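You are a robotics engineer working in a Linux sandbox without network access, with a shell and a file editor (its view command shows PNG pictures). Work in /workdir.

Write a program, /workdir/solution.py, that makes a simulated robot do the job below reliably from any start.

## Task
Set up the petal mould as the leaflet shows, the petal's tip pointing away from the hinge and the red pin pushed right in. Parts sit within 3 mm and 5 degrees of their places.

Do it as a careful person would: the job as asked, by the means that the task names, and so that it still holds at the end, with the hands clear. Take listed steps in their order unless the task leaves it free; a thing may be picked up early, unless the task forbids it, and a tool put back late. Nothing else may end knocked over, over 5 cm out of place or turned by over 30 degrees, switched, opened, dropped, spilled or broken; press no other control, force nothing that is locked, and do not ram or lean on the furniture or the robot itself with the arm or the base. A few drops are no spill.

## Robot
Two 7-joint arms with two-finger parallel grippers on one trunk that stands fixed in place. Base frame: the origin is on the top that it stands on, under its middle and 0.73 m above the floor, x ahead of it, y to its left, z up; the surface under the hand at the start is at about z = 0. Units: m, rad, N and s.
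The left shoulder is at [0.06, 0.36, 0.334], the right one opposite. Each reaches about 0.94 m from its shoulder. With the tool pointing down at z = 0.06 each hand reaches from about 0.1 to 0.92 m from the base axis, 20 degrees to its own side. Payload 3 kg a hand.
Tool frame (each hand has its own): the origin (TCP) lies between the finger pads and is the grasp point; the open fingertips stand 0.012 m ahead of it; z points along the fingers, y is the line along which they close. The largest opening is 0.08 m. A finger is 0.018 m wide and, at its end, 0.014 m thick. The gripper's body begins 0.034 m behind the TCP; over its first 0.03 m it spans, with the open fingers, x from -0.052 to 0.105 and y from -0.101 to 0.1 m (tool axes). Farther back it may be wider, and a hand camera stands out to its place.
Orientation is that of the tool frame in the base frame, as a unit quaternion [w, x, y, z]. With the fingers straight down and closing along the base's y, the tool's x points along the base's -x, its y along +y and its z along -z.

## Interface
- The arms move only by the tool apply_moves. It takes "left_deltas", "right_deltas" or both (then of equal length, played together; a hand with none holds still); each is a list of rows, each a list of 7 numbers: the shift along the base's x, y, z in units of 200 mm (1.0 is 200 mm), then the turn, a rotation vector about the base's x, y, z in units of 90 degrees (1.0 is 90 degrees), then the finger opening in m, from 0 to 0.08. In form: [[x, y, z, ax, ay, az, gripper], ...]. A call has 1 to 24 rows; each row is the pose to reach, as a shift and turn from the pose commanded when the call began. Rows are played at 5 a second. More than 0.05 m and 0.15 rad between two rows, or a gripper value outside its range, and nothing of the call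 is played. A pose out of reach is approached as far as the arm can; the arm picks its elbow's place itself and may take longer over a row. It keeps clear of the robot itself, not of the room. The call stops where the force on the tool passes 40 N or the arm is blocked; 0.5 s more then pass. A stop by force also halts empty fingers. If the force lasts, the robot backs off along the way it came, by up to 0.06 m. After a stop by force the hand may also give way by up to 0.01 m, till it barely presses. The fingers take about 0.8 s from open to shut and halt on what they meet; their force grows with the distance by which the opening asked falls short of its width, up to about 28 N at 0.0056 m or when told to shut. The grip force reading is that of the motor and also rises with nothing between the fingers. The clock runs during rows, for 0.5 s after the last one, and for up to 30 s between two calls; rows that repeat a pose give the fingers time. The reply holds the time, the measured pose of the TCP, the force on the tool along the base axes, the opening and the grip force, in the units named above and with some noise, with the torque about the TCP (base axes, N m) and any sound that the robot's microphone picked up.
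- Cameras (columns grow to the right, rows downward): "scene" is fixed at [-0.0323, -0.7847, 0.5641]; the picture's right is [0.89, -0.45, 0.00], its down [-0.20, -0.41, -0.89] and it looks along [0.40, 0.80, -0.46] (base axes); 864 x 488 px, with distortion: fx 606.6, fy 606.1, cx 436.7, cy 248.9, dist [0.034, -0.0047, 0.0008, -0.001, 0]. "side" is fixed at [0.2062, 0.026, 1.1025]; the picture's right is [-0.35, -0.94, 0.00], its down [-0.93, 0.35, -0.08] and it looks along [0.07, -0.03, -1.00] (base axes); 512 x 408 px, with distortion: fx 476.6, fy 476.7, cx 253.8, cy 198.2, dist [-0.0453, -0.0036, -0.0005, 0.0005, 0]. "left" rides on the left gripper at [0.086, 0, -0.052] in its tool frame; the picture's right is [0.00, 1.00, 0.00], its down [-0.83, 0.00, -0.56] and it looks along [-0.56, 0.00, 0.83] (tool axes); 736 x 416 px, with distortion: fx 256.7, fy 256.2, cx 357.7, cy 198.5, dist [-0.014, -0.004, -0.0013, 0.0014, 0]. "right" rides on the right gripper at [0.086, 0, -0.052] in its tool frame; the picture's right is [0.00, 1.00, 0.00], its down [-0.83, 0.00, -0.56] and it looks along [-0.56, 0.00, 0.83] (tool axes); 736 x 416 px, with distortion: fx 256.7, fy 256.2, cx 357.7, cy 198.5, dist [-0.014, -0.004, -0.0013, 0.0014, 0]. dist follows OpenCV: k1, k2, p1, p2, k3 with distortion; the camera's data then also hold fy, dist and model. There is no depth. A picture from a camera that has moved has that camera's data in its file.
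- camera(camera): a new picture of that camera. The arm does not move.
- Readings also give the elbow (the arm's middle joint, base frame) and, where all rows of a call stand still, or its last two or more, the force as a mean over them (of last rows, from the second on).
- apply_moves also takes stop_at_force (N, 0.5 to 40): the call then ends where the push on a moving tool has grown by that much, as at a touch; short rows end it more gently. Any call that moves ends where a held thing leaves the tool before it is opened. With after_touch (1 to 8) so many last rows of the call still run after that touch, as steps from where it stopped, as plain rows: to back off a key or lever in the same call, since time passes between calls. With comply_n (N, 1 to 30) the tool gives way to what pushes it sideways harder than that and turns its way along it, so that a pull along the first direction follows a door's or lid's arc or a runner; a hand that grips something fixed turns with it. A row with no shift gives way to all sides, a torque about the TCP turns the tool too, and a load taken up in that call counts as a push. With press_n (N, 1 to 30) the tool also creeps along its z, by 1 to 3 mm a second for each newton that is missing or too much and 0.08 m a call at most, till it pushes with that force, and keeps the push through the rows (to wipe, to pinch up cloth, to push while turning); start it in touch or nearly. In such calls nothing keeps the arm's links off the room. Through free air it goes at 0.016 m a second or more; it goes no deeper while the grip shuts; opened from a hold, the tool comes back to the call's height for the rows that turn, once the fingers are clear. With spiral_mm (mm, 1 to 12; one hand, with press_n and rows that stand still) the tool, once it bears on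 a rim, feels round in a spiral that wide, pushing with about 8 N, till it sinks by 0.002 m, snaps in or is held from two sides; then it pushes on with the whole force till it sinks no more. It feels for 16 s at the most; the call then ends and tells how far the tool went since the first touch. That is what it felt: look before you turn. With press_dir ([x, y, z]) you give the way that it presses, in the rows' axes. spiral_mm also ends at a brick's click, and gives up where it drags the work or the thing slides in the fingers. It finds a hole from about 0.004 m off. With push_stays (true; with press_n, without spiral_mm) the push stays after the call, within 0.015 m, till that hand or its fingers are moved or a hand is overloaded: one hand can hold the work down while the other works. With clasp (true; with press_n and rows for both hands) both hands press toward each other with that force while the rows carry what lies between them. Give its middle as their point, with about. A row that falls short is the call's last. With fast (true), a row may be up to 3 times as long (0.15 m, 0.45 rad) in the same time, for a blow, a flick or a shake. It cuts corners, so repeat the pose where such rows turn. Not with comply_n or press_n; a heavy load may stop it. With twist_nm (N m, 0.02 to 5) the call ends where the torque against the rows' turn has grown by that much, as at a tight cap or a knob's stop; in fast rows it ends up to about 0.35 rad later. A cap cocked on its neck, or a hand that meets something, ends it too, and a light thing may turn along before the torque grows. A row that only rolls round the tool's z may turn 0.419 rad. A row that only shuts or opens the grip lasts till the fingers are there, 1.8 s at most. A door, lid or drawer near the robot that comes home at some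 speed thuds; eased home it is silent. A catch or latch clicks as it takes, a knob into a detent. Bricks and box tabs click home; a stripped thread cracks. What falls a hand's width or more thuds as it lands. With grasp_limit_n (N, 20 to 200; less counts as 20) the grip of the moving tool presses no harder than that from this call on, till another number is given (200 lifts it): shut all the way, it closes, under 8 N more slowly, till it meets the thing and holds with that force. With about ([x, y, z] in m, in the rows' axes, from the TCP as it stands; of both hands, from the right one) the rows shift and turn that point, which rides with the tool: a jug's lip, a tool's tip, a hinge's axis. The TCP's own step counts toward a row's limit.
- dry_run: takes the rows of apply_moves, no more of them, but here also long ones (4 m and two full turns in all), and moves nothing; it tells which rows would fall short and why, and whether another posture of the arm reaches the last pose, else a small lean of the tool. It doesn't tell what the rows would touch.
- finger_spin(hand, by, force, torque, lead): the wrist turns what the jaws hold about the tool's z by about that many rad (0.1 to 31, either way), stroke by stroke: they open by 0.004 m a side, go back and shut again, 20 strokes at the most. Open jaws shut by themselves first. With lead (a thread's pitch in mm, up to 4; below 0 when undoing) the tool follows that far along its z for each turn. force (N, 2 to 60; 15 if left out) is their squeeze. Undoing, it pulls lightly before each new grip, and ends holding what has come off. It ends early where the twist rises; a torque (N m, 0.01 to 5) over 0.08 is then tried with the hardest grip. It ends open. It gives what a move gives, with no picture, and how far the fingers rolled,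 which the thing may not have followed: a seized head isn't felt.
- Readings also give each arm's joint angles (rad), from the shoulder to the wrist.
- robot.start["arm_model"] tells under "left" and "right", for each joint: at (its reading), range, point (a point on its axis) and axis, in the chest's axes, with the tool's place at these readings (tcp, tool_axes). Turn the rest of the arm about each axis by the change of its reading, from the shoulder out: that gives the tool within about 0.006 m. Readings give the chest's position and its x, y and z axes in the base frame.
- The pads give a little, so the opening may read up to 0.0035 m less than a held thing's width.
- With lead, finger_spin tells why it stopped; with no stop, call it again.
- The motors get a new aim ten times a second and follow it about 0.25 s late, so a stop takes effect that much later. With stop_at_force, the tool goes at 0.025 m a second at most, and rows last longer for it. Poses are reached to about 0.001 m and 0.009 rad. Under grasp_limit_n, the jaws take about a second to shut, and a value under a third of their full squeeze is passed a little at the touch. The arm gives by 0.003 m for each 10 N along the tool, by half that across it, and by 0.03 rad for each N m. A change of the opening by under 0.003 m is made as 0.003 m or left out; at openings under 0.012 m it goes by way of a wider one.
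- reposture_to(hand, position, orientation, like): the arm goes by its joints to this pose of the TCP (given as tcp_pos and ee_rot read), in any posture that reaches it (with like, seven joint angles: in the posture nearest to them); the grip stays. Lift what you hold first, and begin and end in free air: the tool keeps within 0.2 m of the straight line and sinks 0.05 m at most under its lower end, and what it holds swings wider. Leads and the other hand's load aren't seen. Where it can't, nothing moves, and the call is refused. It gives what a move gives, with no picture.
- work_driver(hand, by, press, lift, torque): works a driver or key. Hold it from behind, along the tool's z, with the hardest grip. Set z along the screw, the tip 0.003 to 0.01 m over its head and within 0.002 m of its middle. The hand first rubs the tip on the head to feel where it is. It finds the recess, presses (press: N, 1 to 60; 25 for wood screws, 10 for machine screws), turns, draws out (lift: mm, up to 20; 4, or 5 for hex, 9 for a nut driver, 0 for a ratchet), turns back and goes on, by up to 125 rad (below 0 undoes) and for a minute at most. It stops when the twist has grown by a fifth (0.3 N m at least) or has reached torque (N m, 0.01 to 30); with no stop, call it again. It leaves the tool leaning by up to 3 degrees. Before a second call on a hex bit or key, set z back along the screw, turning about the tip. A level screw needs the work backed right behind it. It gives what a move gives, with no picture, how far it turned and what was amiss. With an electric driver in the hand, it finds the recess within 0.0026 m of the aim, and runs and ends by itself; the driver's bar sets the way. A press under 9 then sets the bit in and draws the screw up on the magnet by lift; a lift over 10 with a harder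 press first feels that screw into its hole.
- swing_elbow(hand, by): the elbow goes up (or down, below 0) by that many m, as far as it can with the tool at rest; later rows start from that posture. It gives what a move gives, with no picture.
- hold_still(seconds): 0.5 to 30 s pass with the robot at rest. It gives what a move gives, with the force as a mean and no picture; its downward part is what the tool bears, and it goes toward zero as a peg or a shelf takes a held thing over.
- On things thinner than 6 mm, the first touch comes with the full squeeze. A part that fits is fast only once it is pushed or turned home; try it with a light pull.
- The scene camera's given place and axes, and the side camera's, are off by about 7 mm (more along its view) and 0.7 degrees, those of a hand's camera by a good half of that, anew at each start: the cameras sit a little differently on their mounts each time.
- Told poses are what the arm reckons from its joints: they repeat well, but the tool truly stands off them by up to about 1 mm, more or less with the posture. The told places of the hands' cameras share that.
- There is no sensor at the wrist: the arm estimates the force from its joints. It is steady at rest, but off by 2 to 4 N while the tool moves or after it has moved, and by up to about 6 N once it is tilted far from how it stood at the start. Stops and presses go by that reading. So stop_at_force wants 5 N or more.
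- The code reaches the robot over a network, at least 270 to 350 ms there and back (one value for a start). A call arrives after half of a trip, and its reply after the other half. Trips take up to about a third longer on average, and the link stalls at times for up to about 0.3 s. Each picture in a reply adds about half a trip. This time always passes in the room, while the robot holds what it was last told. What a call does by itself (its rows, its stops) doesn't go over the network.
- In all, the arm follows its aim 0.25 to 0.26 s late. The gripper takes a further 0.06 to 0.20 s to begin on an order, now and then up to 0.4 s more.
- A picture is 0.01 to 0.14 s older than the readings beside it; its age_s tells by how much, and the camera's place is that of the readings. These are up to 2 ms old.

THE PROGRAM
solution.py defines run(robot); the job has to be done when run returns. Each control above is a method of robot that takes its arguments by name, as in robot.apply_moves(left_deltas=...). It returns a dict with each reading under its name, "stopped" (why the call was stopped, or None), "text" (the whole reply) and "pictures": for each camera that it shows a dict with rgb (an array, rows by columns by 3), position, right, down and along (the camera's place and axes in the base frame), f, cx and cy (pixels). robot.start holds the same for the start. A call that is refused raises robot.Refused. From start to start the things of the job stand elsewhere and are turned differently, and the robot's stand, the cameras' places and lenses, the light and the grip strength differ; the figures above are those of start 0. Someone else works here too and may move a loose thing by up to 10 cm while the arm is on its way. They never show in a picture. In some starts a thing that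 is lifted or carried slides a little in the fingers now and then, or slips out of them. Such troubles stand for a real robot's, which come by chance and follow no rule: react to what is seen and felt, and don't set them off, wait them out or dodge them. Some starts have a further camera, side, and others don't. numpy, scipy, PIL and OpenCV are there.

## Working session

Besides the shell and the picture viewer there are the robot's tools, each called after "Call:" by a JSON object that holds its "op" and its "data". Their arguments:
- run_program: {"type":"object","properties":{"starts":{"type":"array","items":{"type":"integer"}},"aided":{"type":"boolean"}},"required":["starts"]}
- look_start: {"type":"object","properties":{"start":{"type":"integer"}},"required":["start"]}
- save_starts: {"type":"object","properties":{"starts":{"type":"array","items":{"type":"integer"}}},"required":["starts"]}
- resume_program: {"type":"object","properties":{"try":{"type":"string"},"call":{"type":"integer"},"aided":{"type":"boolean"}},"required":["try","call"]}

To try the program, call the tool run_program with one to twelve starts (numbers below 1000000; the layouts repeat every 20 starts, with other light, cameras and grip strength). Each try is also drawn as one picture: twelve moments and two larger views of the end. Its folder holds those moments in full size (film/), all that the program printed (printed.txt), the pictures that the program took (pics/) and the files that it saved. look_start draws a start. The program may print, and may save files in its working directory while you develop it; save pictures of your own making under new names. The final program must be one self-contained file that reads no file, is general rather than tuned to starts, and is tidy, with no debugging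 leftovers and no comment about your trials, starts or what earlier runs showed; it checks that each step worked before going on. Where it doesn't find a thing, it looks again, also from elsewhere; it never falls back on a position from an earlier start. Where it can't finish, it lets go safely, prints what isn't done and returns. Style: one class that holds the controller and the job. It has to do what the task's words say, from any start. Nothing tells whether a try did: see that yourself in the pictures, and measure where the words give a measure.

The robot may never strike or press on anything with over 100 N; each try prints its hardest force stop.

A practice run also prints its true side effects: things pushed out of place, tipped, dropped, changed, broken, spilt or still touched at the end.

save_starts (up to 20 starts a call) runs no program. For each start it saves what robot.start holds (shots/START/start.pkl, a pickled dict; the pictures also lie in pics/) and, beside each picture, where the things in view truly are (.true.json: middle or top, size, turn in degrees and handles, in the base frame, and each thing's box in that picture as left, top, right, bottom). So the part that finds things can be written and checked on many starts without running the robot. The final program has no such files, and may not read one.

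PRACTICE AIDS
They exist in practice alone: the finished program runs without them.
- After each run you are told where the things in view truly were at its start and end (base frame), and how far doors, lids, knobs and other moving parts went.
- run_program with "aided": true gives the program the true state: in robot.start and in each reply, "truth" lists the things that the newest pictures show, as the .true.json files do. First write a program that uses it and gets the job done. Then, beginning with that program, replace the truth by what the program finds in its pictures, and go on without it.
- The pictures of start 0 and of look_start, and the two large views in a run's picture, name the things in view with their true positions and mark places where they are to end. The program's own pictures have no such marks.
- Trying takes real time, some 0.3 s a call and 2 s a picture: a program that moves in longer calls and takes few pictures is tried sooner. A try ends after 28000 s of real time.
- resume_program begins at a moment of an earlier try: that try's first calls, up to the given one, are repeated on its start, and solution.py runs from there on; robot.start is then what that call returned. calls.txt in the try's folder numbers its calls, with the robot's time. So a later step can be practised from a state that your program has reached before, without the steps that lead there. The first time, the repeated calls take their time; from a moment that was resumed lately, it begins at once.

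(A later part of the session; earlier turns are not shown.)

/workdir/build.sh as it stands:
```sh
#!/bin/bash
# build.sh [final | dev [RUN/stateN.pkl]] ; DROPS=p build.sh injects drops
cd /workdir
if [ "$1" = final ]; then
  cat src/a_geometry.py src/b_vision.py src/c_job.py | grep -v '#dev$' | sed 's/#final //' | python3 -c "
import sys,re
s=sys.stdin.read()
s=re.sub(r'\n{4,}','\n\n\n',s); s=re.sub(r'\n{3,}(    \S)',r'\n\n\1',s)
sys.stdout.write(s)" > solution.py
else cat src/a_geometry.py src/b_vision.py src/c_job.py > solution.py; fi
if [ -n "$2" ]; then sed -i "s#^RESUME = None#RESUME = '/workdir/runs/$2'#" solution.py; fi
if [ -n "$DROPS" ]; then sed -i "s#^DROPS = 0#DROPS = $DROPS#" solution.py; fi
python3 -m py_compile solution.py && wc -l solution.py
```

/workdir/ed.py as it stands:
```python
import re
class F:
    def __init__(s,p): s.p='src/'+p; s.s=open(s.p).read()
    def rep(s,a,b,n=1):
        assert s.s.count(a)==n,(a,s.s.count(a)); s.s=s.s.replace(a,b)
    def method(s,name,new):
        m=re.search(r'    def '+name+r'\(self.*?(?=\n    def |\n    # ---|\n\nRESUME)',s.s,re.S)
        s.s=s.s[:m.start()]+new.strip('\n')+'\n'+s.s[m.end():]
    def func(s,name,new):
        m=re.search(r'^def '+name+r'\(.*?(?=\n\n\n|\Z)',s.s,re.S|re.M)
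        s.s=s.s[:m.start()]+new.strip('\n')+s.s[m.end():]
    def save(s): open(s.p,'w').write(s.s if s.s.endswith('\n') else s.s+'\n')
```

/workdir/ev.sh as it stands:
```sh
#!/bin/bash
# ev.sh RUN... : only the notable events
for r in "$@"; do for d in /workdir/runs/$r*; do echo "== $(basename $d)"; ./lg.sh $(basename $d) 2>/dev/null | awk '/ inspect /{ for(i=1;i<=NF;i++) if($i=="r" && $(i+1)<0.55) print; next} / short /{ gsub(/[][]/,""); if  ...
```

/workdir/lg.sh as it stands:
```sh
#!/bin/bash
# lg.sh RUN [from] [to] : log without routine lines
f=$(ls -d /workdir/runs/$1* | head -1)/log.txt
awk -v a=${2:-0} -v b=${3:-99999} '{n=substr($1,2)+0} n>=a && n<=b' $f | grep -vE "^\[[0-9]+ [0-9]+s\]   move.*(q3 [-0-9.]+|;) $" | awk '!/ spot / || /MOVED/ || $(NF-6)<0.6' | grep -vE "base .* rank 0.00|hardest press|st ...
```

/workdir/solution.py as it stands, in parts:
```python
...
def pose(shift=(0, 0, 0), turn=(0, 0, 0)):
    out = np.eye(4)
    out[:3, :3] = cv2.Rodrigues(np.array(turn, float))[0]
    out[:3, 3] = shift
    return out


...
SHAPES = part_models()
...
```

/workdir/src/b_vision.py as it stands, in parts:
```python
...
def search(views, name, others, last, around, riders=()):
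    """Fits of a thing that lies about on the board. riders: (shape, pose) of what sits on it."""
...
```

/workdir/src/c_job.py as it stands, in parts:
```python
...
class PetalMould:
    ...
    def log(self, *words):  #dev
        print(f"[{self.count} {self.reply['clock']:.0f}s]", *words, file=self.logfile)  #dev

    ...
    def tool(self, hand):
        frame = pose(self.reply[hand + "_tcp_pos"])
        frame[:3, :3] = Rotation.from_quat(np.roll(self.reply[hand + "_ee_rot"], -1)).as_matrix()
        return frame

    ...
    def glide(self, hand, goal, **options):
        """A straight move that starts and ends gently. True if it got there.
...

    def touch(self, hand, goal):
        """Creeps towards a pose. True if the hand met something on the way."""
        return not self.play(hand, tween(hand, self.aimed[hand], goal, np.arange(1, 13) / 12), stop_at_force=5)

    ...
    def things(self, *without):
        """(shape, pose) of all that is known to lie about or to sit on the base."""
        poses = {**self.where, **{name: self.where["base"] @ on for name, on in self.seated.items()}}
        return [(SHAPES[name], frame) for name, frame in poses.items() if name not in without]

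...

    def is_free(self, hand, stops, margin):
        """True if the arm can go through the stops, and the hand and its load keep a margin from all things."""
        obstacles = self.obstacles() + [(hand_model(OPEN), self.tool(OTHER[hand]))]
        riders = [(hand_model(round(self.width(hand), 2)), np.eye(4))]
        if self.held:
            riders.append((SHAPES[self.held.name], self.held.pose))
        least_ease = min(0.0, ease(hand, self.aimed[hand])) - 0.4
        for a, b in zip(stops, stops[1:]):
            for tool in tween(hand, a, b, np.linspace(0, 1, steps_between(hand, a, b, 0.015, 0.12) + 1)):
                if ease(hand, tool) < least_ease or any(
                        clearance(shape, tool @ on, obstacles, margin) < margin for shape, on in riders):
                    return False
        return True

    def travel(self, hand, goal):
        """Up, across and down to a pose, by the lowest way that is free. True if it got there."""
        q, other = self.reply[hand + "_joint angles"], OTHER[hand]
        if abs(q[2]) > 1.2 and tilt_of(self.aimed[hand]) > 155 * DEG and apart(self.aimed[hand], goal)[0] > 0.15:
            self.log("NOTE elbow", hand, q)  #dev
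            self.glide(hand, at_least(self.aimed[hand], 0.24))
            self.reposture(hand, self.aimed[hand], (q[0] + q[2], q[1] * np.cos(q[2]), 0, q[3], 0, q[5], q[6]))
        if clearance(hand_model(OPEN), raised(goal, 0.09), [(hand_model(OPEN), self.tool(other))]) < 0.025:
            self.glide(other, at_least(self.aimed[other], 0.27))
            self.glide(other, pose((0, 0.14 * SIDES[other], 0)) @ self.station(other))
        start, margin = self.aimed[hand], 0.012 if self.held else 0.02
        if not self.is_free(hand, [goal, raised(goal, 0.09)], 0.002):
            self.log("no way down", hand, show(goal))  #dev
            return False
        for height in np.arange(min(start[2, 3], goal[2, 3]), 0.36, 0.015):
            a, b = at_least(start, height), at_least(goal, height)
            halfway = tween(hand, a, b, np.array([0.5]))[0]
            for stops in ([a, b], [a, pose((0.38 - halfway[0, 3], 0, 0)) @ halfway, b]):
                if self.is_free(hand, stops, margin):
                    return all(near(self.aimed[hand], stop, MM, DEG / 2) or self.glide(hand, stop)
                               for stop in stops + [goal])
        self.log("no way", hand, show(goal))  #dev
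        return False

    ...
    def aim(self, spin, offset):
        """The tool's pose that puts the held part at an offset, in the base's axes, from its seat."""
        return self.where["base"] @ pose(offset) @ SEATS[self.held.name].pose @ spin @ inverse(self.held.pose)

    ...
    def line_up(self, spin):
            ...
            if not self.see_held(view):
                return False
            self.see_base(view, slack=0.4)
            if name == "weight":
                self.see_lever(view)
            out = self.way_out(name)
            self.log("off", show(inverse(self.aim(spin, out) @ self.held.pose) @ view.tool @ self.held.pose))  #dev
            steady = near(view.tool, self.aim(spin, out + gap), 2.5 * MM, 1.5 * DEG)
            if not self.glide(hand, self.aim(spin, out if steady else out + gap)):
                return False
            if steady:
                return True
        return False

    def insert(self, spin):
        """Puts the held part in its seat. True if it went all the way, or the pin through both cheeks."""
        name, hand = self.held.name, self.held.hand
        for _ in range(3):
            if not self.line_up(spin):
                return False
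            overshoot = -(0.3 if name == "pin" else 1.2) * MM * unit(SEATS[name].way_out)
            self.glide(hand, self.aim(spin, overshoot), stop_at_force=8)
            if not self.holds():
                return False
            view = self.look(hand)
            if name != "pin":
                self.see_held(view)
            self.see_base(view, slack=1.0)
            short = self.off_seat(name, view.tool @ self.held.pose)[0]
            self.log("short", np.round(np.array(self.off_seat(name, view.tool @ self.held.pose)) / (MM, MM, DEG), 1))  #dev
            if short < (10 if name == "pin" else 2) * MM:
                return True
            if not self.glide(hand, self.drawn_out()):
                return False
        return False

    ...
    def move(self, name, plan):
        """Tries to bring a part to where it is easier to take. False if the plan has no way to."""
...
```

```bash
cd /workdir && cat > p4.py <<'E'
from ed import F
c=F('c_job.py')
c.rep('''    def is_free(self, hand, stops, margin):
        """True if the arm can go through the stops, and the hand and its load keep a margin from all things."""
''','''    def is_free(self, hand, stops, margin, sags=(0,)):
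        """True if the arm can go through the stops, and the hand and its load keep a margin from all things.

        sags: how far the load may have slid towards the fingertips.
        """
''')
c.rep('''            riders.append((SHAPES[self.held.name], self.held.pose))
''','''            riders += [(SHAPES[self.held.name], pose((0, 0, sag)) @ self.held.pose) for sag in sags]
''')
c.rep('''                if self.is_free(hand, stops, margin):''','''                if self.is_free(hand, stops, margin, sags=(0, 0.015)):''')
c.save()
E
python3 p4.py; ./build.sh final; awk 'length>120' solution.py; python3 -m pyflakes solution.py 2>&1 | head; grep -n "dev\|RESUME\|DROPS\|open(\|pickle" solution.py | head; cp solution.py final_1110.py; ./build.sh
```

```text
1801 solution.py
python3.13: No module named pyflakes
1908 solution.py
```

Call:
{"op": "run_program", "data": {"starts": [212,213,214,215,216,217,218,219,225,226,227,231]}}

```text
start 212: the program ran to its end; ended at 542 s after 262 calls; force stops 0; side effects: none; picture: runs/046_start212/film.png
truly, at the start (base frame, m): drain grid middle [0.365, 0.32, 0.023], turned -90.0 degrees; wire sieve plate middle [0.365, -0.26, 0.022], turned -90.0 degrees; petal deckle middle [0.477, 0.332, 0.019], turned -124.0 degrees; petal plunger middle [0.411, 0.088, 0.033], turned -157.0 degrees; press lever middle [0.443, -0.2, 0.03], turned 87.0 degrees; hinge pin middle [0.452, -0.07, 0.027], turned -90.0 degrees; iron weight middle [0.406, -0.015, 0.022], turned 144.0 degrees; petal mould leaflet middle [0.625, 0.03, 0.133], turned -90.0 degrees; blue craft board middle [0.35, 0.03, 0.014], turned -90.0 degrees; mould base middle [0.275, 0.035, 0.063], turned -90.0 degrees
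truly, at the end (base frame, m): drain grid middle [0.275, 0.03, 0.033], turned 90.0 degrees; wire sieve plate middle [0.275, 0.03, 0.04], turned -90.0 degrees; petal deckle middle [0.276, 0.031, 0.053], turned -90.0 degrees; petal plunger middle [0.276, 0.03, 0.067], turned -90.0 degrees; press lever middle [0.275, 0.043, 0.112], turned -90.0 degrees; hinge pin middle [0.27, 0.135, 0.102], turned -90.0 degrees; iron weight middle [0.275, -0.051, 0.123], turned 86.0 degrees; mould base middle [0.275, 0.035, 0.063], turned -90.0 degrees; blue craft board middle [0.35, 0.03, 0.014], turned -90.0 degrees; petal mould leaflet middle [0.625, 0.03, 0.133], turned -90.0 degrees

start 213: the program ran to its end; ended at 555 s after 259 calls; force stops 0; side effects: none; picture: runs/046_start213/film.png
truly, at the start (base frame, m): drain grid middle [0.365, 0.32, 0.023], turned -90.0 degrees; wire sieve plate middle [0.365, -0.26, 0.022], turned -90.0 degrees; petal deckle middle [0.494, 0.335, 0.019], turned -96.0 degrees; petal plunger middle [0.408, 0.082, 0.033], turned -51.0 degrees; press lever middle [0.437, -0.345, 0.03], turned 78.0 degrees; hinge pin middle [0.452, -0.07, 0.027], turned -90.0 degrees; iron weight middle [0.394, -0.023, 0.022], turned -180.0 degrees; petal mould leaflet middle [0.631, 0.028, 0.133], turned -90.0 degrees; blue craft board middle [0.35, 0.03, 0.014], turned -90.0 degrees; mould base middle [0.275, 0.035, 0.063], turned -90.0 degrees
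truly, at the end (base frame, m): drain grid middle [0.276, 0.03, 0.033], turned -90.0 degrees; wire sieve plate middle [0.275, 0.031, 0.04], turned -90.0 degrees; petal deckle middle [0.276, 0.031, 0.053], turned -90.0 degrees; petal plunger middle [0.276, 0.03, 0.067], turned -91.0 degrees; press lever middle [0.274, 0.043, 0.112], turned -91.0 degrees; hinge pin middle [0.27, 0.135, 0.102], turned -90.0 degrees; iron weight middle [0.273, -0.05, 0.123], turned 118.0 degrees; mould base middle [0.275, 0.035, 0.063], turned -90.0 degrees; blue craft board middle [0.35, 0.03, 0.014], turned -90.0 degrees; petal mould leaflet middle [0.631, 0.028, 0.133], turned -90.0 degrees

start 214: the program ran to its end; ended at 874 s after 406 calls; force stops 0; side effects: none; picture: runs/046_start214/film.png
truly, at the start (base frame, m): drain grid middle [0.365, 0.32, 0.023], turned -90.0 degrees; wire sieve plate middle [0.365, -0.26, 0.022], turned -90.0 degrees; petal deckle middle [0.486, 0.326, 0.019], turned 51.0 degrees; petal plunger middle [0.45, 0.129, 0.033], turned -90.0 degrees; press lever middle [0.465, -0.247, 0.03], turned -90.0 degrees; hinge pin middle [0.452, -0.07, 0.027], turned -90.0 degrees; iron weight middle [0.487, -0.011, 0.022], turned -70.0 degrees; petal mould leaflet middle [0.625, 0.03, 0.133], turned -90.0 degrees; blue craft board middle [0.35, 0.03, 0.014], turned -90.0 degrees; mould base middle [0.275, 0.035, 0.063], turned -90.0 degrees
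truly, at the end (base frame, m): drain grid middle [0.275, 0.03, 0.033], turned 90.0 degrees; wire sieve plate middle [0.275, 0.031, 0.04], turned -90.0 degrees; petal deckle middle [0.275, 0.03, 0.053], turned -90.0 degrees; petal plunger middle [0.275, 0.03, 0.067], turned -91.0 degrees; press lever middle [0.275, 0.043, 0.112], turned -90.0 degrees; hinge pin middle [0.27, 0.135, 0.102], turned -90.0 degrees; iron weight middle [0.275, -0.051, 0.123], turned 53.0 degrees; mould base middle [0.275, 0.035, 0.063], turned -90.0 degrees; blue craft board middle [0.35, 0.03, 0.014], turned -90.0 degrees; petal mould leaflet middle [0.625, 0.03, 0.133], turned -90.0 degrees

start 215: the program ran to its end; ended at 534 s after 250 calls; force stops 0; side effects: none; picture: runs/046_start215/film.png
truly, at the start (base frame, m): drain grid middle [0.365, 0.32, 0.023], turned -90.0 degrees; wire sieve plate middle [0.365, -0.26, 0.022], turned -90.0 degrees; petal deckle middle [0.474, 0.379, 0.019], turned -120.0 degrees; petal plunger middle [0.397, 0.116, 0.033], turned 132.0 degrees; press lever middle [0.465, -0.247, 0.03], turned -90.0 degrees; hinge pin middle [0.452, -0.07, 0.027], turned -90.0 degrees; iron weight middle [0.403, 0.007, 0.022], turned 81.0 degrees; petal mould leaflet middle [0.634, 0.0, 0.133], turned -91.0 degrees; blue craft board middle [0.35, 0.03, 0.014], turned -90.0 degrees; mould base middle [0.275, 0.035, 0.063], turned -90.0 degrees
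truly, at the end (base frame, m): drain grid middle [0.276, 0.03, 0.033], turned -90.0 degrees; wire sieve plate middle [0.275, 0.03, 0.04], turned -90.0 degrees; petal deckle middle [0.275, 0.03, 0.053], turned -90.0 degrees; petal plunger middle [0.275, 0.03, 0.067], turned -89.0 degrees; press lever middle [0.275, 0.042, 0.112], turned -90.0 degrees; hinge pin middle [0.27, 0.134, 0.102], turned -90.0 degrees; iron weight middle [0.275, -0.05, 0.123], turned 16.0 degrees; mould base middle [0.275, 0.035, 0.063], turned -90.0 degrees; blue craft board middle [0.35, 0.03, 0.014], turned -90.0 degrees; petal mould leaflet middle [0.634, 0.0, 0.133], turned -91.0 degrees

start 216: the program ran to its end; ended at 567 s after 260 calls; force stops 0; side effects: none; picture: runs/046_start216/film.png
truly, at the start (base frame, m): drain grid middle [0.365, 0.42, 0.023], turned -90.0 degrees; wire sieve plate middle [0.365, -0.16, 0.022], turned -90.0 degrees; petal deckle middle [0.472, 0.462, 0.019], turned 73.0 degrees; petal plunger middle [0.389, 0.24, 0.033], turned 69.0 degrees; press lever middle [0.511, -0.173, 0.03], turned 143.0 degrees; hinge pin middle [0.452, 0.03, 0.027], turned -90.0 degrees; iron weight middle [0.364, -0.045, 0.022], turned -83.0 degrees; petal mould leaflet middle [0.625, 0.13, 0.133], turned -90.0 degrees; blue craft board middle [0.35, 0.13, 0.014], turned -90.0 degrees
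truly, at the end (base frame, m): drain grid middle [0.275, 0.13, 0.033], turned 90.0 degrees; wire sieve plate middle [0.275, 0.13, 0.04], turned -90.0 degrees; petal deckle middle [0.275, 0.131, 0.053], turned -90.0 degrees; petal plunger middle [0.275, 0.13, 0.067], turned -90.0 degrees; press lever middle [0.274, 0.143, 0.112], turned -90.0 degrees; hinge pin middle [0.27, 0.235, 0.102], turned -90.0 degrees; iron weight middle [0.275, 0.05, 0.123], turned 24.0 degrees; mould base middle [0.275, 0.135, 0.063], turned -90.0 degrees; blue craft board middle [0.35, 0.13, 0.014], turned -90.0 degrees; petal mould leaflet middle [0.625, 0.13, 0.133], turned -90.0 degrees

start 217: the program ran to its end; ended at 713 s after 309 calls; force stops 0; side effects: none; picture: runs/046_start217/film.png
truly, at the start (base frame, m): drain grid middle [0.365, 0.32, 0.023], turned -90.0 degrees; wire sieve plate middle [0.365, -0.26, 0.022], turned -90.0 degrees; petal deckle middle [0.498, 0.356, 0.019], turned 35.0 degrees; petal plunger middle [0.429, 0.149, 0.033], turned 89.0 degrees; press lever middle [0.492, -0.305, 0.03], turned -96.0 degrees; hinge pin middle [0.452, -0.07, 0.027], turned -90.0 degrees; iron weight middle [0.401, 0.031, 0.022], turned 10.0 degrees; petal mould leaflet middle [0.628, 0.051, 0.133], turned -89.0 degrees
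truly, at the end (base frame, m): drain grid middle [0.274, 0.03, 0.033], turned -90.0 degrees; wire sieve plate middle [0.275, 0.03, 0.04], turned -90.0 degrees; petal deckle middle [0.276, 0.031, 0.053], turned -90.0 degrees; petal plunger middle [0.276, 0.031, 0.067], turned -91.0 degrees; press lever middle [0.275, 0.042, 0.112], turned -90.0 degrees; hinge pin middle [0.27, 0.134, 0.102], turned -90.0 degrees; iron weight middle [0.276, -0.051, 0.123], turned -52.0 degrees; mould base middle [0.275, 0.035, 0.063], turned -90.0 degrees; blue craft board middle [0.35, 0.03, 0.014], turned -90.0 degrees; petal mould leaflet middle [0.628, 0.051, 0.133], turned -89.0 degrees

start 218: the program ran to its end; ended at 548 s after 260 calls; force stops 0; side effects: none; picture: runs/046_start218/film.png
truly, at the start (base frame, m): drain grid middle [0.365, 0.32, 0.023], turned -90.0 degrees; wire sieve plate middle [0.365, -0.26, 0.022], turned -90.0 degrees; petal deckle middle [0.465, 0.3, 0.019], turned -90.0 degrees; petal plunger middle [0.404, 0.11, 0.033], turned 116.0 degrees; press lever middle [0.497, -0.293, 0.03], turned -140.0 degrees; hinge pin middle [0.452, -0.07, 0.027], turned -90.0 degrees; iron weight middle [0.326, -0.145, 0.022], turned 87.0 degrees; petal mould leaflet middle [0.625, 0.03, 0.133], turned -90.0 degrees; blue craft board middle [0.35, 0.03, 0.014], turned -90.0 degrees; mould base middle [0.275, 0.035, 0.063], turned -90.0 degrees
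truly, at the end (base frame, m): drain grid middle [0.275, 0.03, 0.033], turned -90.0 degrees; wire sieve plate middle [0.275, 0.03, 0.04], turned -90.0 degrees; petal deckle middle [0.274, 0.031, 0.053], turned -90.0 degrees; petal plunger middle [0.274, 0.031, 0.067], turned -90.0 degrees; press lever middle [0.275, 0.042, 0.112], turned -90.0 degrees; hinge pin middle [0.27, 0.134, 0.102], turned -90.0 degrees; iron weight middle [0.275, -0.051, 0.123], turned -157.0 degrees; mould base middle [0.275, 0.035, 0.063], turned -90.0 degrees; blue craft board middle [0.35, 0.03, 0.014], turned -90.0 degrees; petal mould leaflet middle [0.625, 0.03, 0.133], turned -90.0 degrees

start 219: the program ran to its end; ended at 600 s after 294 calls; force stops 0; side effects: none; picture: runs/046_start219/film.png
truly, at the start (base frame, m): drain grid middle [0.365, 0.37, 0.023], turned -90.0 degrees; wire sieve plate middle [0.365, -0.21, 0.022], turned -90.0 degrees; petal deckle middle [0.51, 0.423, 0.019], turned -75.0 degrees; petal plunger middle [0.447, 0.114, 0.033], turned 53.0 degrees; press lever middle [0.426, -0.271, 0.03], turned 85.0 degrees; hinge pin middle [0.452, -0.02, 0.027], turned -90.0 degrees; iron weight middle [0.379, 0.009, 0.022], turned -164.0 degrees; petal mould leaflet middle [0.625, 0.08, 0.133], turned -90.0 degrees; blue craft board middle [0.35, 0.08, 0.014], turned -90.0 degrees; mould base middle [0.275, 0.085, 0.063], turned -90.0 degrees
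truly, at the end (base frame, m): drain grid middle [0.276, 0.079, 0.033], turned -90.0 degrees; wire sieve plate middle [0.275, 0.08, 0.04], turned -90.0 degrees; petal deckle middle [0.276, 0.081, 0.053], turned -90.0 degrees; petal plunger middle [0.276, 0.08, 0.067], turned -90.0 degrees; press lever middle [0.275, 0.092, 0.112], turned -90.0 degrees; hinge pin middle [0.27, 0.184, 0.102], turned -90.0 degrees; iron weight middle [0.275, -0.001, 0.123], turned 148.0 degrees; mould base middle [0.275, 0.085, 0.063], turned -90.0 degrees; blue craft board middle [0.35, 0.08, 0.014], turned -90.0 degrees; petal mould leaflet middle [0.625, 0.08, 0.133], turned -90.0 degrees

start 225: the program ran to its end; ended at 892 s after 370 calls; force stops 0; side effects: none; picture: runs/046_start225/film.png
truly, at the start (base frame, m): drain grid middle [0.365, 0.32, 0.023], turned -90.0 degrees; wire sieve plate middle [0.365, -0.26, 0.022], turned -90.0 degrees; petal deckle middle [0.478, 0.338, 0.019], turned 46.0 degrees; petal plunger middle [0.413, 0.148, 0.033], turned -117.0 degrees; press lever middle [0.48, -0.205, 0.03], turned 76.0 degrees; hinge pin middle [0.452, -0.07, 0.027], turned -90.0 degrees; iron weight middle [0.416, -0.01, 0.022], turned -99.0 degrees; petal mould leaflet middle [0.625, 0.03, 0.133], turned -90.0 degrees; blue craft board middle [0.35, 0.03, 0.014], turned -90.0 degrees
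truly, at the end (base frame, m): drain grid middle [0.275, 0.03, 0.033], turned 90.0 degrees; wire sieve plate middle [0.275, 0.03, 0.04], turned -90.0 degrees; petal deckle middle [0.276, 0.03, 0.053], turned -90.0 degrees; petal plunger middle [0.275, 0.03, 0.067], turned -91.0 degrees; press lever middle [0.275, 0.043, 0.112], turned -90.0 degrees; hinge pin middle [0.27, 0.134, 0.102], turned -90.0 degrees; iron weight middle [0.275, -0.051, 0.123], turned 51.0 degrees; mould base middle [0.275, 0.035, 0.063], turned -90.0 degrees; blue craft board middle [0.35, 0.03, 0.014], turned -90.0 degrees; petal mould leaflet middle [0.625, 0.03, 0.133], turned -90.0 degrees

start 226: the program ran to its end; ended at 723 s after 343 calls; force stops 0; side effects: none; picture: runs/046_start226/film.png
truly, at the start (base frame, m): drain grid middle [0.365, 0.32, 0.023], turned -90.0 degrees; wire sieve plate middle [0.365, -0.26, 0.022], turned -90.0 degrees; petal deckle middle [0.523, 0.318, 0.019], turned -11.0 degrees; petal plunger middle [0.453, 0.046, 0.033], turned 103.0 degrees; press lever middle [0.447, -0.329, 0.03], turned 93.0 degrees; hinge pin middle [0.452, -0.07, 0.027], turned -90.0 degrees; iron weight middle [0.372, 0.157, 0.022], turned -169.0 degrees; petal mould leaflet middle [0.635, 0.05, 0.133], turned -89.0 degrees; blue craft board middle [0.35, 0.03, 0.014], turned -90.0 degrees; mould base middle [0.275, 0.035, 0.063], turned -90.0 degrees
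truly, at the end (base frame, m): drain grid middle [0.275, 0.03, 0.033], turned -90.0 degrees; wire sieve plate middle [0.275, 0.03, 0.04], turned -90.0 degrees; petal deckle middle [0.276, 0.03, 0.053], turned -90.0 degrees; petal plunger middle [0.275, 0.03, 0.067], turned -91.0 degrees; press lever middle [0.275, 0.043, 0.112], turned -90.0 degrees; hinge pin middle [0.27, 0.134, 0.102], turned -90.0 degrees; iron weight middle [0.274, -0.051, 0.123], turned 132.0 degrees; mould base middle [0.275, 0.035, 0.063], turned -90.0 degrees; blue craft board middle [0.35, 0.03, 0.014], turned -90.0 degrees; petal mould leaflet middle [0.635, 0.05, 0.133], turned -89.0 degrees

start 227: the program ran to its end; ended at 498 s after 234 calls; force stops 0; side effects: none; picture: runs/046_start227/film.png
truly, at the start (base frame, m): drain grid middle [0.365, 0.32, 0.023], turned -90.0 degrees; wire sieve plate middle [0.365, -0.26, 0.022], turned -90.0 degrees; petal deckle middle [0.498, 0.392, 0.019], turned -46.0 degrees; petal plunger middle [0.439, 0.076, 0.033], turned 55.0 degrees; press lever middle [0.479, -0.334, 0.03], turned 93.0 degrees; hinge pin middle [0.452, -0.07, 0.027], turned -90.0 degrees; iron weight middle [0.431, 0.24, 0.022], turned -94.0 degrees; petal mould leaflet middle [0.625, 0.03, 0.133], turned -90.0 degrees; blue craft board middle [0.35, 0.03, 0.014], turned -90.0 degrees; mould base middle [0.275, 0.035, 0.063], turned -90.0 degrees
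truly, at the end (base frame, m): drain grid middle [0.275, 0.03, 0.033], turned -90.0 degrees; wire sieve plate middle [0.275, 0.03, 0.04], turned -90.0 degrees; petal deckle middle [0.275, 0.031, 0.053], turned -90.0 degrees; petal plunger middle [0.275, 0.03, 0.067], turned -91.0 degrees; press lever middle [0.275, 0.043, 0.112], turned -90.0 degrees; hinge pin middle [0.27, 0.136, 0.102], turned -90.0 degrees; iron weight middle [0.276, -0.05, 0.123], turned -171.0 degrees; mould base middle [0.275, 0.035, 0.063], turned -90.0 degrees; blue craft board middle [0.35, 0.03, 0.014], turned -90.0 degrees; petal mould leaflet middle [0.625, 0.03, 0.133], turned -90.0 degrees

start 231: the program ran to its end; ended at 518 s after 246 calls; force stops 0; side effects: none; picture: runs/046_start231/film.png
truly, at the start (base frame, m): drain grid middle [0.365, 0.32, 0.023], turned -90.0 degrees; wire sieve plate middle [0.365, -0.26, 0.022], turned -90.0 degrees; petal deckle middle [0.49, 0.38, 0.019], turned 39.0 degrees; petal plunger middle [0.45, 0.052, 0.033], turned 33.0 degrees; press lever middle [0.463, -0.307, 0.03], turned 91.0 degrees; hinge pin middle [0.452, -0.07, 0.027], turned -90.0 degrees; iron weight middle [0.41, -0.137, 0.022], turned 121.0 degrees; petal mould leaflet middle [0.63, 0.005, 0.133], turned -90.0 degrees
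truly, at the end (base frame, m): drain grid middle [0.275, 0.03, 0.033], turned -90.0 degrees; wire sieve plate middle [0.275, 0.03, 0.04], turned -90.0 degrees; petal deckle middle [0.276, 0.03, 0.053], turned -90.0 degrees; petal plunger middle [0.276, 0.029, 0.067], turned -90.0 degrees; press lever middle [0.274, 0.043, 0.112], turned -90.0 degrees; hinge pin middle [0.27, 0.134, 0.102], turned -90.0 degrees; iron weight middle [0.274, -0.051, 0.123], turned 33.0 degrees; mould base middle [0.275, 0.035, 0.063], turned -90.0 degrees; blue craft board middle [0.35, 0.03, 0.014], turned -90.0 degrees; petal mould leaflet middle [0.63, 0.005, 0.133], turned -90.0 degrees
```

```bash
cd /workdir && ./ev.sh 046 | grep -v "NOTE study\| spot .* M$"; ./lg.sh 046_start213 225 300 | grep -v "reposture\|state" | cut -c1-150
```

```text
== 046_start212
157 aside lever [440,-212,9,0,0,120]
== 046_start213
95 aside deckle [480,347,9,0,0,-90]
== 046_start214
125 move left 8 [351,26,140,165,69,0] w 0.0 held thing left the tool
202 move right 4 [426,-69,50,179,0,0] w 0.0 held thing left the tool
255 way weight right [-2,0,28,0,-180,0] 0.06 1.81 ROUGH
266 aside weight False
266 NOTE put aside weight [462,7,9,0,0,0]
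269 move right 4 [460,7,59,-1,160,0] w 0.0238 held thing left the tool
291 move left 21 [406,-21,115,155,88,0] w 0.0224 held thing left the tool
305 way weight left [0,6,32,84,83,-59] 0.06 1.09 ROUGH
321 aside weight False
321 NOTE put aside weight [382,47,21,20,-37,-115]
323 move left 24 [378,-12,102,-147,-53,11] w 0.002 held thing left the tool
341 way weight left [2,0,28,180,0,-0] 0.06 1.78 ROUGH
358 aside weight False
358 NOTE put aside weight [382,-32,9,0,0,0]
== 046_start215
63 move right 4 [364,-259,51,-126,127,-0] w 0.03 held thing left the tool
== 046_start216
157 aside lever [457,-172,9,0,0,120]
== 046_start217
95 move left 4 [519,371,46,50,-162,4] w 0.0335 held thing left the tool
203 move right 7 [426,-69,127,-179,0,0] w 0.0 held thing left the tool
215 way pin right [-6,0,1,0,-162,0] 0.034 1.78 ROUGH
232 aside pin [435,-92,17,0,0,0]
== 046_start218
100 aside deckle [457,307,9,0,0,-60]
== 046_start219
140 short 13.7  0.7  0.8
150 short 13.4  0.2  0.7
160 short 15.6  0.9  0.5
== 046_start225
39 move left 6 [275,4,96,-122,-122,-11] w 0.003 held thing left the tool
64 aside weight [477,7,9,0,0,30]
89 NOTE drag grid [ 35. -20.   0.]
118 NOTE drag grid [ 9. -5.  0.]
263 aside lever [437,-212,9,0,0,120]
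== 046_start226
96 aside deckle [447,327,9,0,0,30]
151 move left 16 [424,40,89,-178,-21,1] w 0.0 held thing left the tool
171 move left 23 [398,38,97,176,30,6] w 0.0 held thing left the tool
192 move left 18 [368,33,122,173,46,-0] w 0.0 held thing left the tool
208 check [0,-0,-1,-0,-0,-0] r 0.01 e 0.09 c 0.12 s 0.72
== 046_start227
== 046_start231
33 move left 4 [365,294,52,-122,-121,-11] w 0.0432 held thing left the tool
225 way weight left [0,0,16,180,0,0] 0.06 4.0 
237 check [-0.2,0.3,-0.2,0,0.5,-0.1] r 0.60 e 0.60 c 1.00 s 1.00
242 held slid [0.2,-0.2,-0.1,0,1.1,-0.1] r 0.60 e 0.67 c 1.00 s 0.64
242 base [274.7,34.9,8.9,0,0,-90.1] r 0.59 e 0.82 c 0.94 s 0.35
242 lever 242 [-0.2,-0.8,-0.3,0,0.1,-0.8] r 0.55 e 0.81 c 0.89 s 0.34
245 held slid [0.2,-0.4,0.2,-0.2,-0.1,0] r 0.67 e 0.76 c 0.99 s 0.63
245 base [275.1,34.6,9.2,0,0,-90.1] r 0.67 e 0.85 c 1.00 s 0.37
245 lever 245 [-0.3,-0.7,-0.5,0,0.2,-0.7] r 0.39 e 0.65 c 0.82 s 0.30
245 off [-1.9,-0.7,7.4,-0.1,0.3,-0.2]
248 held slid [-0.6,0.3,0.4,0.3,-1.2,0] r 0.63 e 0.70 c 1.00 s 0.64
248 base [274.8,34.6,9.3,0,0,-90] r 0.64 e 0.85 c 1.00 s 0.32
248 short [-1.2  2.7  1.1]
254 base [274.8,34.9,9.4,0,0,-90] r 0.59 e 0.82 c 1.00 s 0.26
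254 inspect weight 254 [0.7,-1.5,-2.2,-0.2,0.1,30.2] r 0.86 e 0.88 c 1.00 s 0.94 [(0.62),(0.86)]
```

```bash
cd /workdir && awk '{n=substr($1,2)+0} n>=243 && n<=251' runs/046_start213/log.txt | sed -E 's/ q \[.*\] elbow \[[^]]*\]//' | cut -c1-200 | grep move; ./lg.sh 046_start219 118 200 | grep -v "reposture\|state\| base" | cut -c1-150; grep camera runs/046_start219/calls.txt | awk '$1>120 && $1<200{print $1}' | tr '\n' ' '
```

```text
[243 526s]   move left 6 [271.1, -47.3, 179.4, -155.3, 89.9, 1.8] err [-1.0, 1.4, 0.1, 0.1, 0.0, -0.2] F [1.2, -0.2, -1.3] w 0.0439 ; 
[244 527s]   move left 4 [271.1, -47.6, 164.1, -155.2, 89.8, 1.8] err [-1.0, 1.1, -0.2, 0.2, -0.0, -0.2] F [-0.3, 0.0, -1.9] w 0.0439 ; 
[246 532s]   move left 4 [271.3, -47.9, 156.5, -155.2, 89.8, 1.8] err [-1.3, 1.0, -0.2, 0.2, 0.2, -0.2] F [0.4, -0.1, -0.7] w 0.0439 ; 
[247 534s]   move left 4 [273.2, -48.2, 126.1, -155.8, 89.5, 1.3] err [-1.6, 0.9, 0.6, -0.2, 0.1, 0.1] F [-0.5, -1.3, 0.4] w 0.0439 ; 
[249 538s]   move left 1 [273.2, -48.1, 125.7, -155.8, 89.5, 1.3] err [-1.6, 1.0, 0.2, -0.2, 0.1, 0.1] F [-0.5, -1.0, 0.2] w 0.0547 ; 
[250 540s]   move left 5 [274.1, -48.4, 165.4, -155.8, 89.5, 1.3] err [-1.0, 1.4, -0.1, -0.2, 0.1, 0.1] F [0.3, -1.9, 0.1] w 0.0547 ; 
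[251 541s]   move left 1 [274.1, -48.4, 165.3, -155.8, 89.5, 1.3] err [-1.0, 1.4, -0.2, -0.2, 0.1, 0.1] F [0.2, -1.8, 0.2] w 0.0799 ; 
121 way plunger left [0,0,41,68.9,166.3,0] 0.034 4.0 
129 check [0.5,-0.9,-0.9,-0.9,-0.5,0.6] r 0.73 e 0.78 c 1.00 s 0.74
134 held slid [0.9,1.1,-0.7,-0.1,-0.4,-0.3] r 0.63 e 0.73 c 0.97 s 0.62
137 held slid [0.1,0,0,-0.2,-0.2,0] r 0.71 e 0.81 c 0.99 s 0.62
137 off [0.2,0.5,8.1,-0.2,-0.3,0]
139 move left 4 [274.4,78.4,97.5,-165.8,-68.7,-0.5] err [0,-0.7,14.9,-0.1,0.3,0.3] F [-1.3,-1.5,0.3] w 0.0175 STOP row 2  force on the tool changed by
140 held slid [0,0.1,0.1,0.1,0,-0.4] r 0.64 e 0.80 c 1.00 s 0.43
140 short [13.7  0.7  0.8]
144 held slid [-0.3,0,-0.3,0.3,0.1,0] r 0.63 e 0.73 c 0.97 s 0.62
147 held slid [0,0,-0.1,-0.2,0,0] r 0.70 e 0.80 c 0.98 s 0.62
147 off [-0.6,1,7.7,0.4,0,-0.6]
149 move left 4 [274.4,78.8,97.4,-166.4,-67.5,-1.3] err [-0.2,-0.3,14.8,0.2,-0.1,-0.2] F [-3.7,-2.7,-1.4] w 0.0175 STOP row 2  force on the tool chang
150 held slid [0.2,0.1,0.5,0.1,0,-0.9] r 0.63 e 0.79 c 1.00 s 0.42
150 short [13.4  0.2  0.7]
154 held slid [0,0,-0.1,0.4,-0.3,0.1] r 0.63 e 0.73 c 0.97 s 0.63
157 held slid [0,-0.2,-0.1,-0.3,0,0] r 0.70 e 0.79 c 1.00 s 0.62
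157 off [-0.4,0.6,8.6,0.2,-0.5,0]
159 move left 4 [275,79.8,99.2,167,66.8,1.6] err [0.3,0.6,16.6,-0.4,-0.1,0] F [-2.5,-1.5,-0.3] w 0.0175 STOP row 2  force on the tool changed by as mu
160 held slid [0.2,0.1,-0.3,0,0.4,-0.3] r 0.64 e 0.79 c 1.00 s 0.45
160 short [15.6  0.9  0.5]
165 held slid [-0.7,-1.4,0.1,0.3,-0.4,-0.1] r 0.70 e 0.79 c 1.00 s 0.61
174 way plunger left [0,0,41,68.9,166.3,0] 0.034 4.0 
182 check [1,-0.7,-1,-0.6,-0.5,0.6] r 0.70 e 0.75 c 1.00 s 0.74
187 held slid [0.8,0.5,-0.5,0.2,0,0.5] r 0.64 e 0.79 c 0.94 s 0.57
190 held slid [0,0.3,0.2,0,0.3,0.1] r 0.68 e 0.83 c 0.94 s 0.57
190 off [0.4,0,8.3,0.1,0.3,-0.1]
193 held slid [-0.4,-0.2,0.2,0.3,-0.6,-0.2] r 0.61 e 0.82 c 0.98 s 0.33
193 short [-0.6  0.9  0.6]
198 inspect plunger 198 [0.4,0.6,-1.3,0.2,-0.6,-0.6] r 0.78 e 0.80 c 1.00 s 0.90 [(0.74),(0.78),(0.31)]
121 123 125 129 134 137 140 144 147 150 154 157 160 165 173 174 176 178 182 187 190 193 198 
```

```bash
cd /workdir && cat > t_err.py <<'E'
import glob,re,numpy as np
rows=[]
for f in sorted(glob.glob('runs/04[1256]*/log.txt')):
    L=open(f).read().split('\n'); name=None
    for i,l in enumerate(L):
        m=re.search(r'\] way (\w+)',l)
        if m: name=m.group(1)
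        if re.search(r'\] short ',l):
            mv=[x for x in L[max(0,i-14):i] if '  move' in x][-3:]
            if len(mv)<3: continue
            e=[eval(re.search(r'err (\[.*?\])',x).group(1)) for x in mv]
            s=[float(x) for x in re.search(r'short \[(.*)\]',l).group(1).split()]
            rows.append((name,np.array(e),s,f))
for n in 'grid sieve deckle plunger lever pin weight'.split():
    R=[r for r in rows if r[0]==n]; ax=[1,2] if n=='pin' else [0,1]
    e=np.array([r[1][:,ax] for r in R]); s=np.array([r[2] for r in R])
    nn=lambda a: np.round(np.percentile(np.linalg.norm(a,axis=-1),(50,90,100)),1).tolist()
    print(n,len(R),'pre',nn(e[:,0]),'out',nn(e[:,1]),'end',nn(e[:,2]),'out-pre',nn(e[:,1]-e[:,0]),'end-out',nn(e[:,2]-e[:,1]),'across',np.round(np.percentile(s[:,1],(50,90,100)),1),'fails',(s[:,0]>(10 if n=='pin' else 2)).sum())
for r in rows:
    if r[2][0]>(10 if r[0]=='pin' else 2): print(r[3].split('/')[1],r[0],r[2],r[1][1].tolist())
E
python3 t_err.py
```

```text
grid 50 pre [0.5, 0.9, 2.0] out [0.4, 1.1, 1.6] end [0.5, 0.8, 1.0] out-pre [0.4, 0.7, 0.9] end-out [0.4, 0.9, 1.6] across [0.4 0.8 1.2] fails 2
sieve 46 pre [0.5, 0.8, 1.2] out [0.5, 0.8, 1.3] end [0.6, 0.9, 1.2] out-pre [0.4, 0.7, 1.1] end-out [0.5, 0.7, 1.0] across [0.6 0.9 1.5] fails 0
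deckle 49 pre [0.6, 0.9, 1.4] out [0.4, 1.0, 1.4] end [0.6, 1.0, 1.6] out-pre [0.5, 0.8, 0.9] end-out [0.6, 1.2, 1.6] across [0.7 1.1 2.1] fails 2
plunger 51 pre [0.5, 1.1, 1.7] out [0.6, 1.1, 1.6] end [0.7, 1.0, 1.2] out-pre [0.5, 0.7, 1.1] end-out [0.4, 0.9, 1.2] across [0.8 1.2 1.9] fails 3
lever 47 pre [0.5, 0.8, 1.8] out [0.5, 1.0, 1.8] end [0.5, 0.9, 1.3] out-pre [0.4, 0.7, 1.1] end-out [0.3, 0.7, 0.9] across [0.5 1.1 4.4] fails 0
pin 47 pre [0.5, 1.0, 1.3] out [0.6, 1.0, 1.2] end [0.4, 0.6, 0.8] out-pre [0.4, 0.7, 0.8] end-out [0.4, 0.9, 1.0] across [0.5 0.9 1.2] fails 0
weight 51 pre [0.5, 0.8, 1.5] out [0.5, 0.9, 1.6] end [0.6, 1.0, 1.8] out-pre [0.4, 0.8, 1.0] end-out [0.5, 1.0, 1.6] across [0.5 1.2 2.7] fails 4
042_start175 deckle [2.3, 0.8, 2.5] [0.3, 1.2, -0.3, -0.1, 0.0, -0.3]
042_start187 grid [19.4, 1.2, 0.3] [0.7, -1.2, -0.2, -0.2, -0.3, -0.1]
042_start188 weight [21.1, 1.0, 0.2] [-0.1, 0.1, -0.4, -0.0, 0.1, 0.1]
042_start188 weight [21.0, 0.7, 0.3] [-0.5, -0.2, -0.1, -0.1, -0.1, -0.3]
042_start188 weight [20.7, 0.5, 0.3] [-1.0, 1.0, -1.0, 0.1, -0.0, 0.1]
042_start188 weight [21.1, 1.3, 0.4] [-0.1, 0.2, -0.0, 0.1, -0.0, 0.3]
045_start207 deckle [2.6, 0.2, 2.2] [-0.6, 0.6, 0.7, 0.0, 0.2, 0.2]
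045_start211 grid [5.3, 0.5, 3.4] [-0.1, 1.6, 0.1, -0.1, -0.3, -0.0]
046_start219 plunger [13.7, 0.7, 0.8] [0.7, -0.2, 0.1, -0.3, 0.2, 0.0]
046_start219 plunger [13.4, 0.2, 0.7] [0.5, 0.6, 0.2, 0.0, -0.4, -0.6]
046_start219 plunger [15.6, 0.9, 0.5] [1.3, 0.6, 0.5, -0.4, -0.1, -0.0]
```

```bash
cd /workdir && cat > p5.py <<'E'
from ed import F
c=F('c_job.py')
c.rep('''    def touch(self, hand, goal):''','''    def steer(self, hand, goal, **options):
        """A short, exact move. The arm stands a little off its aim, and most of that lasts through such a move."""
        lag = self.aimed[hand][:3, 3] - self.tool(hand)[:3, 3]
        return self.glide(hand, pose(0.65 * lag) @ goal, **options)

    def touch(self, hand, goal):''')
c.rep('''            if not self.glide(hand, self.aim(spin, out if steady else out + gap)):''','''            if not self.steer(hand, self.aim(spin, out if steady else out + gap)):''')
c.rep('''            self.glide(hand, self.aim(spin, overshoot), stop_at_force=8)''','''            self.steer(hand, self.aim(spin, overshoot), stop_at_force=8)''')
c.save()
E
python3 p5.py; ./build.sh
```

```text
1913 solution.py
```

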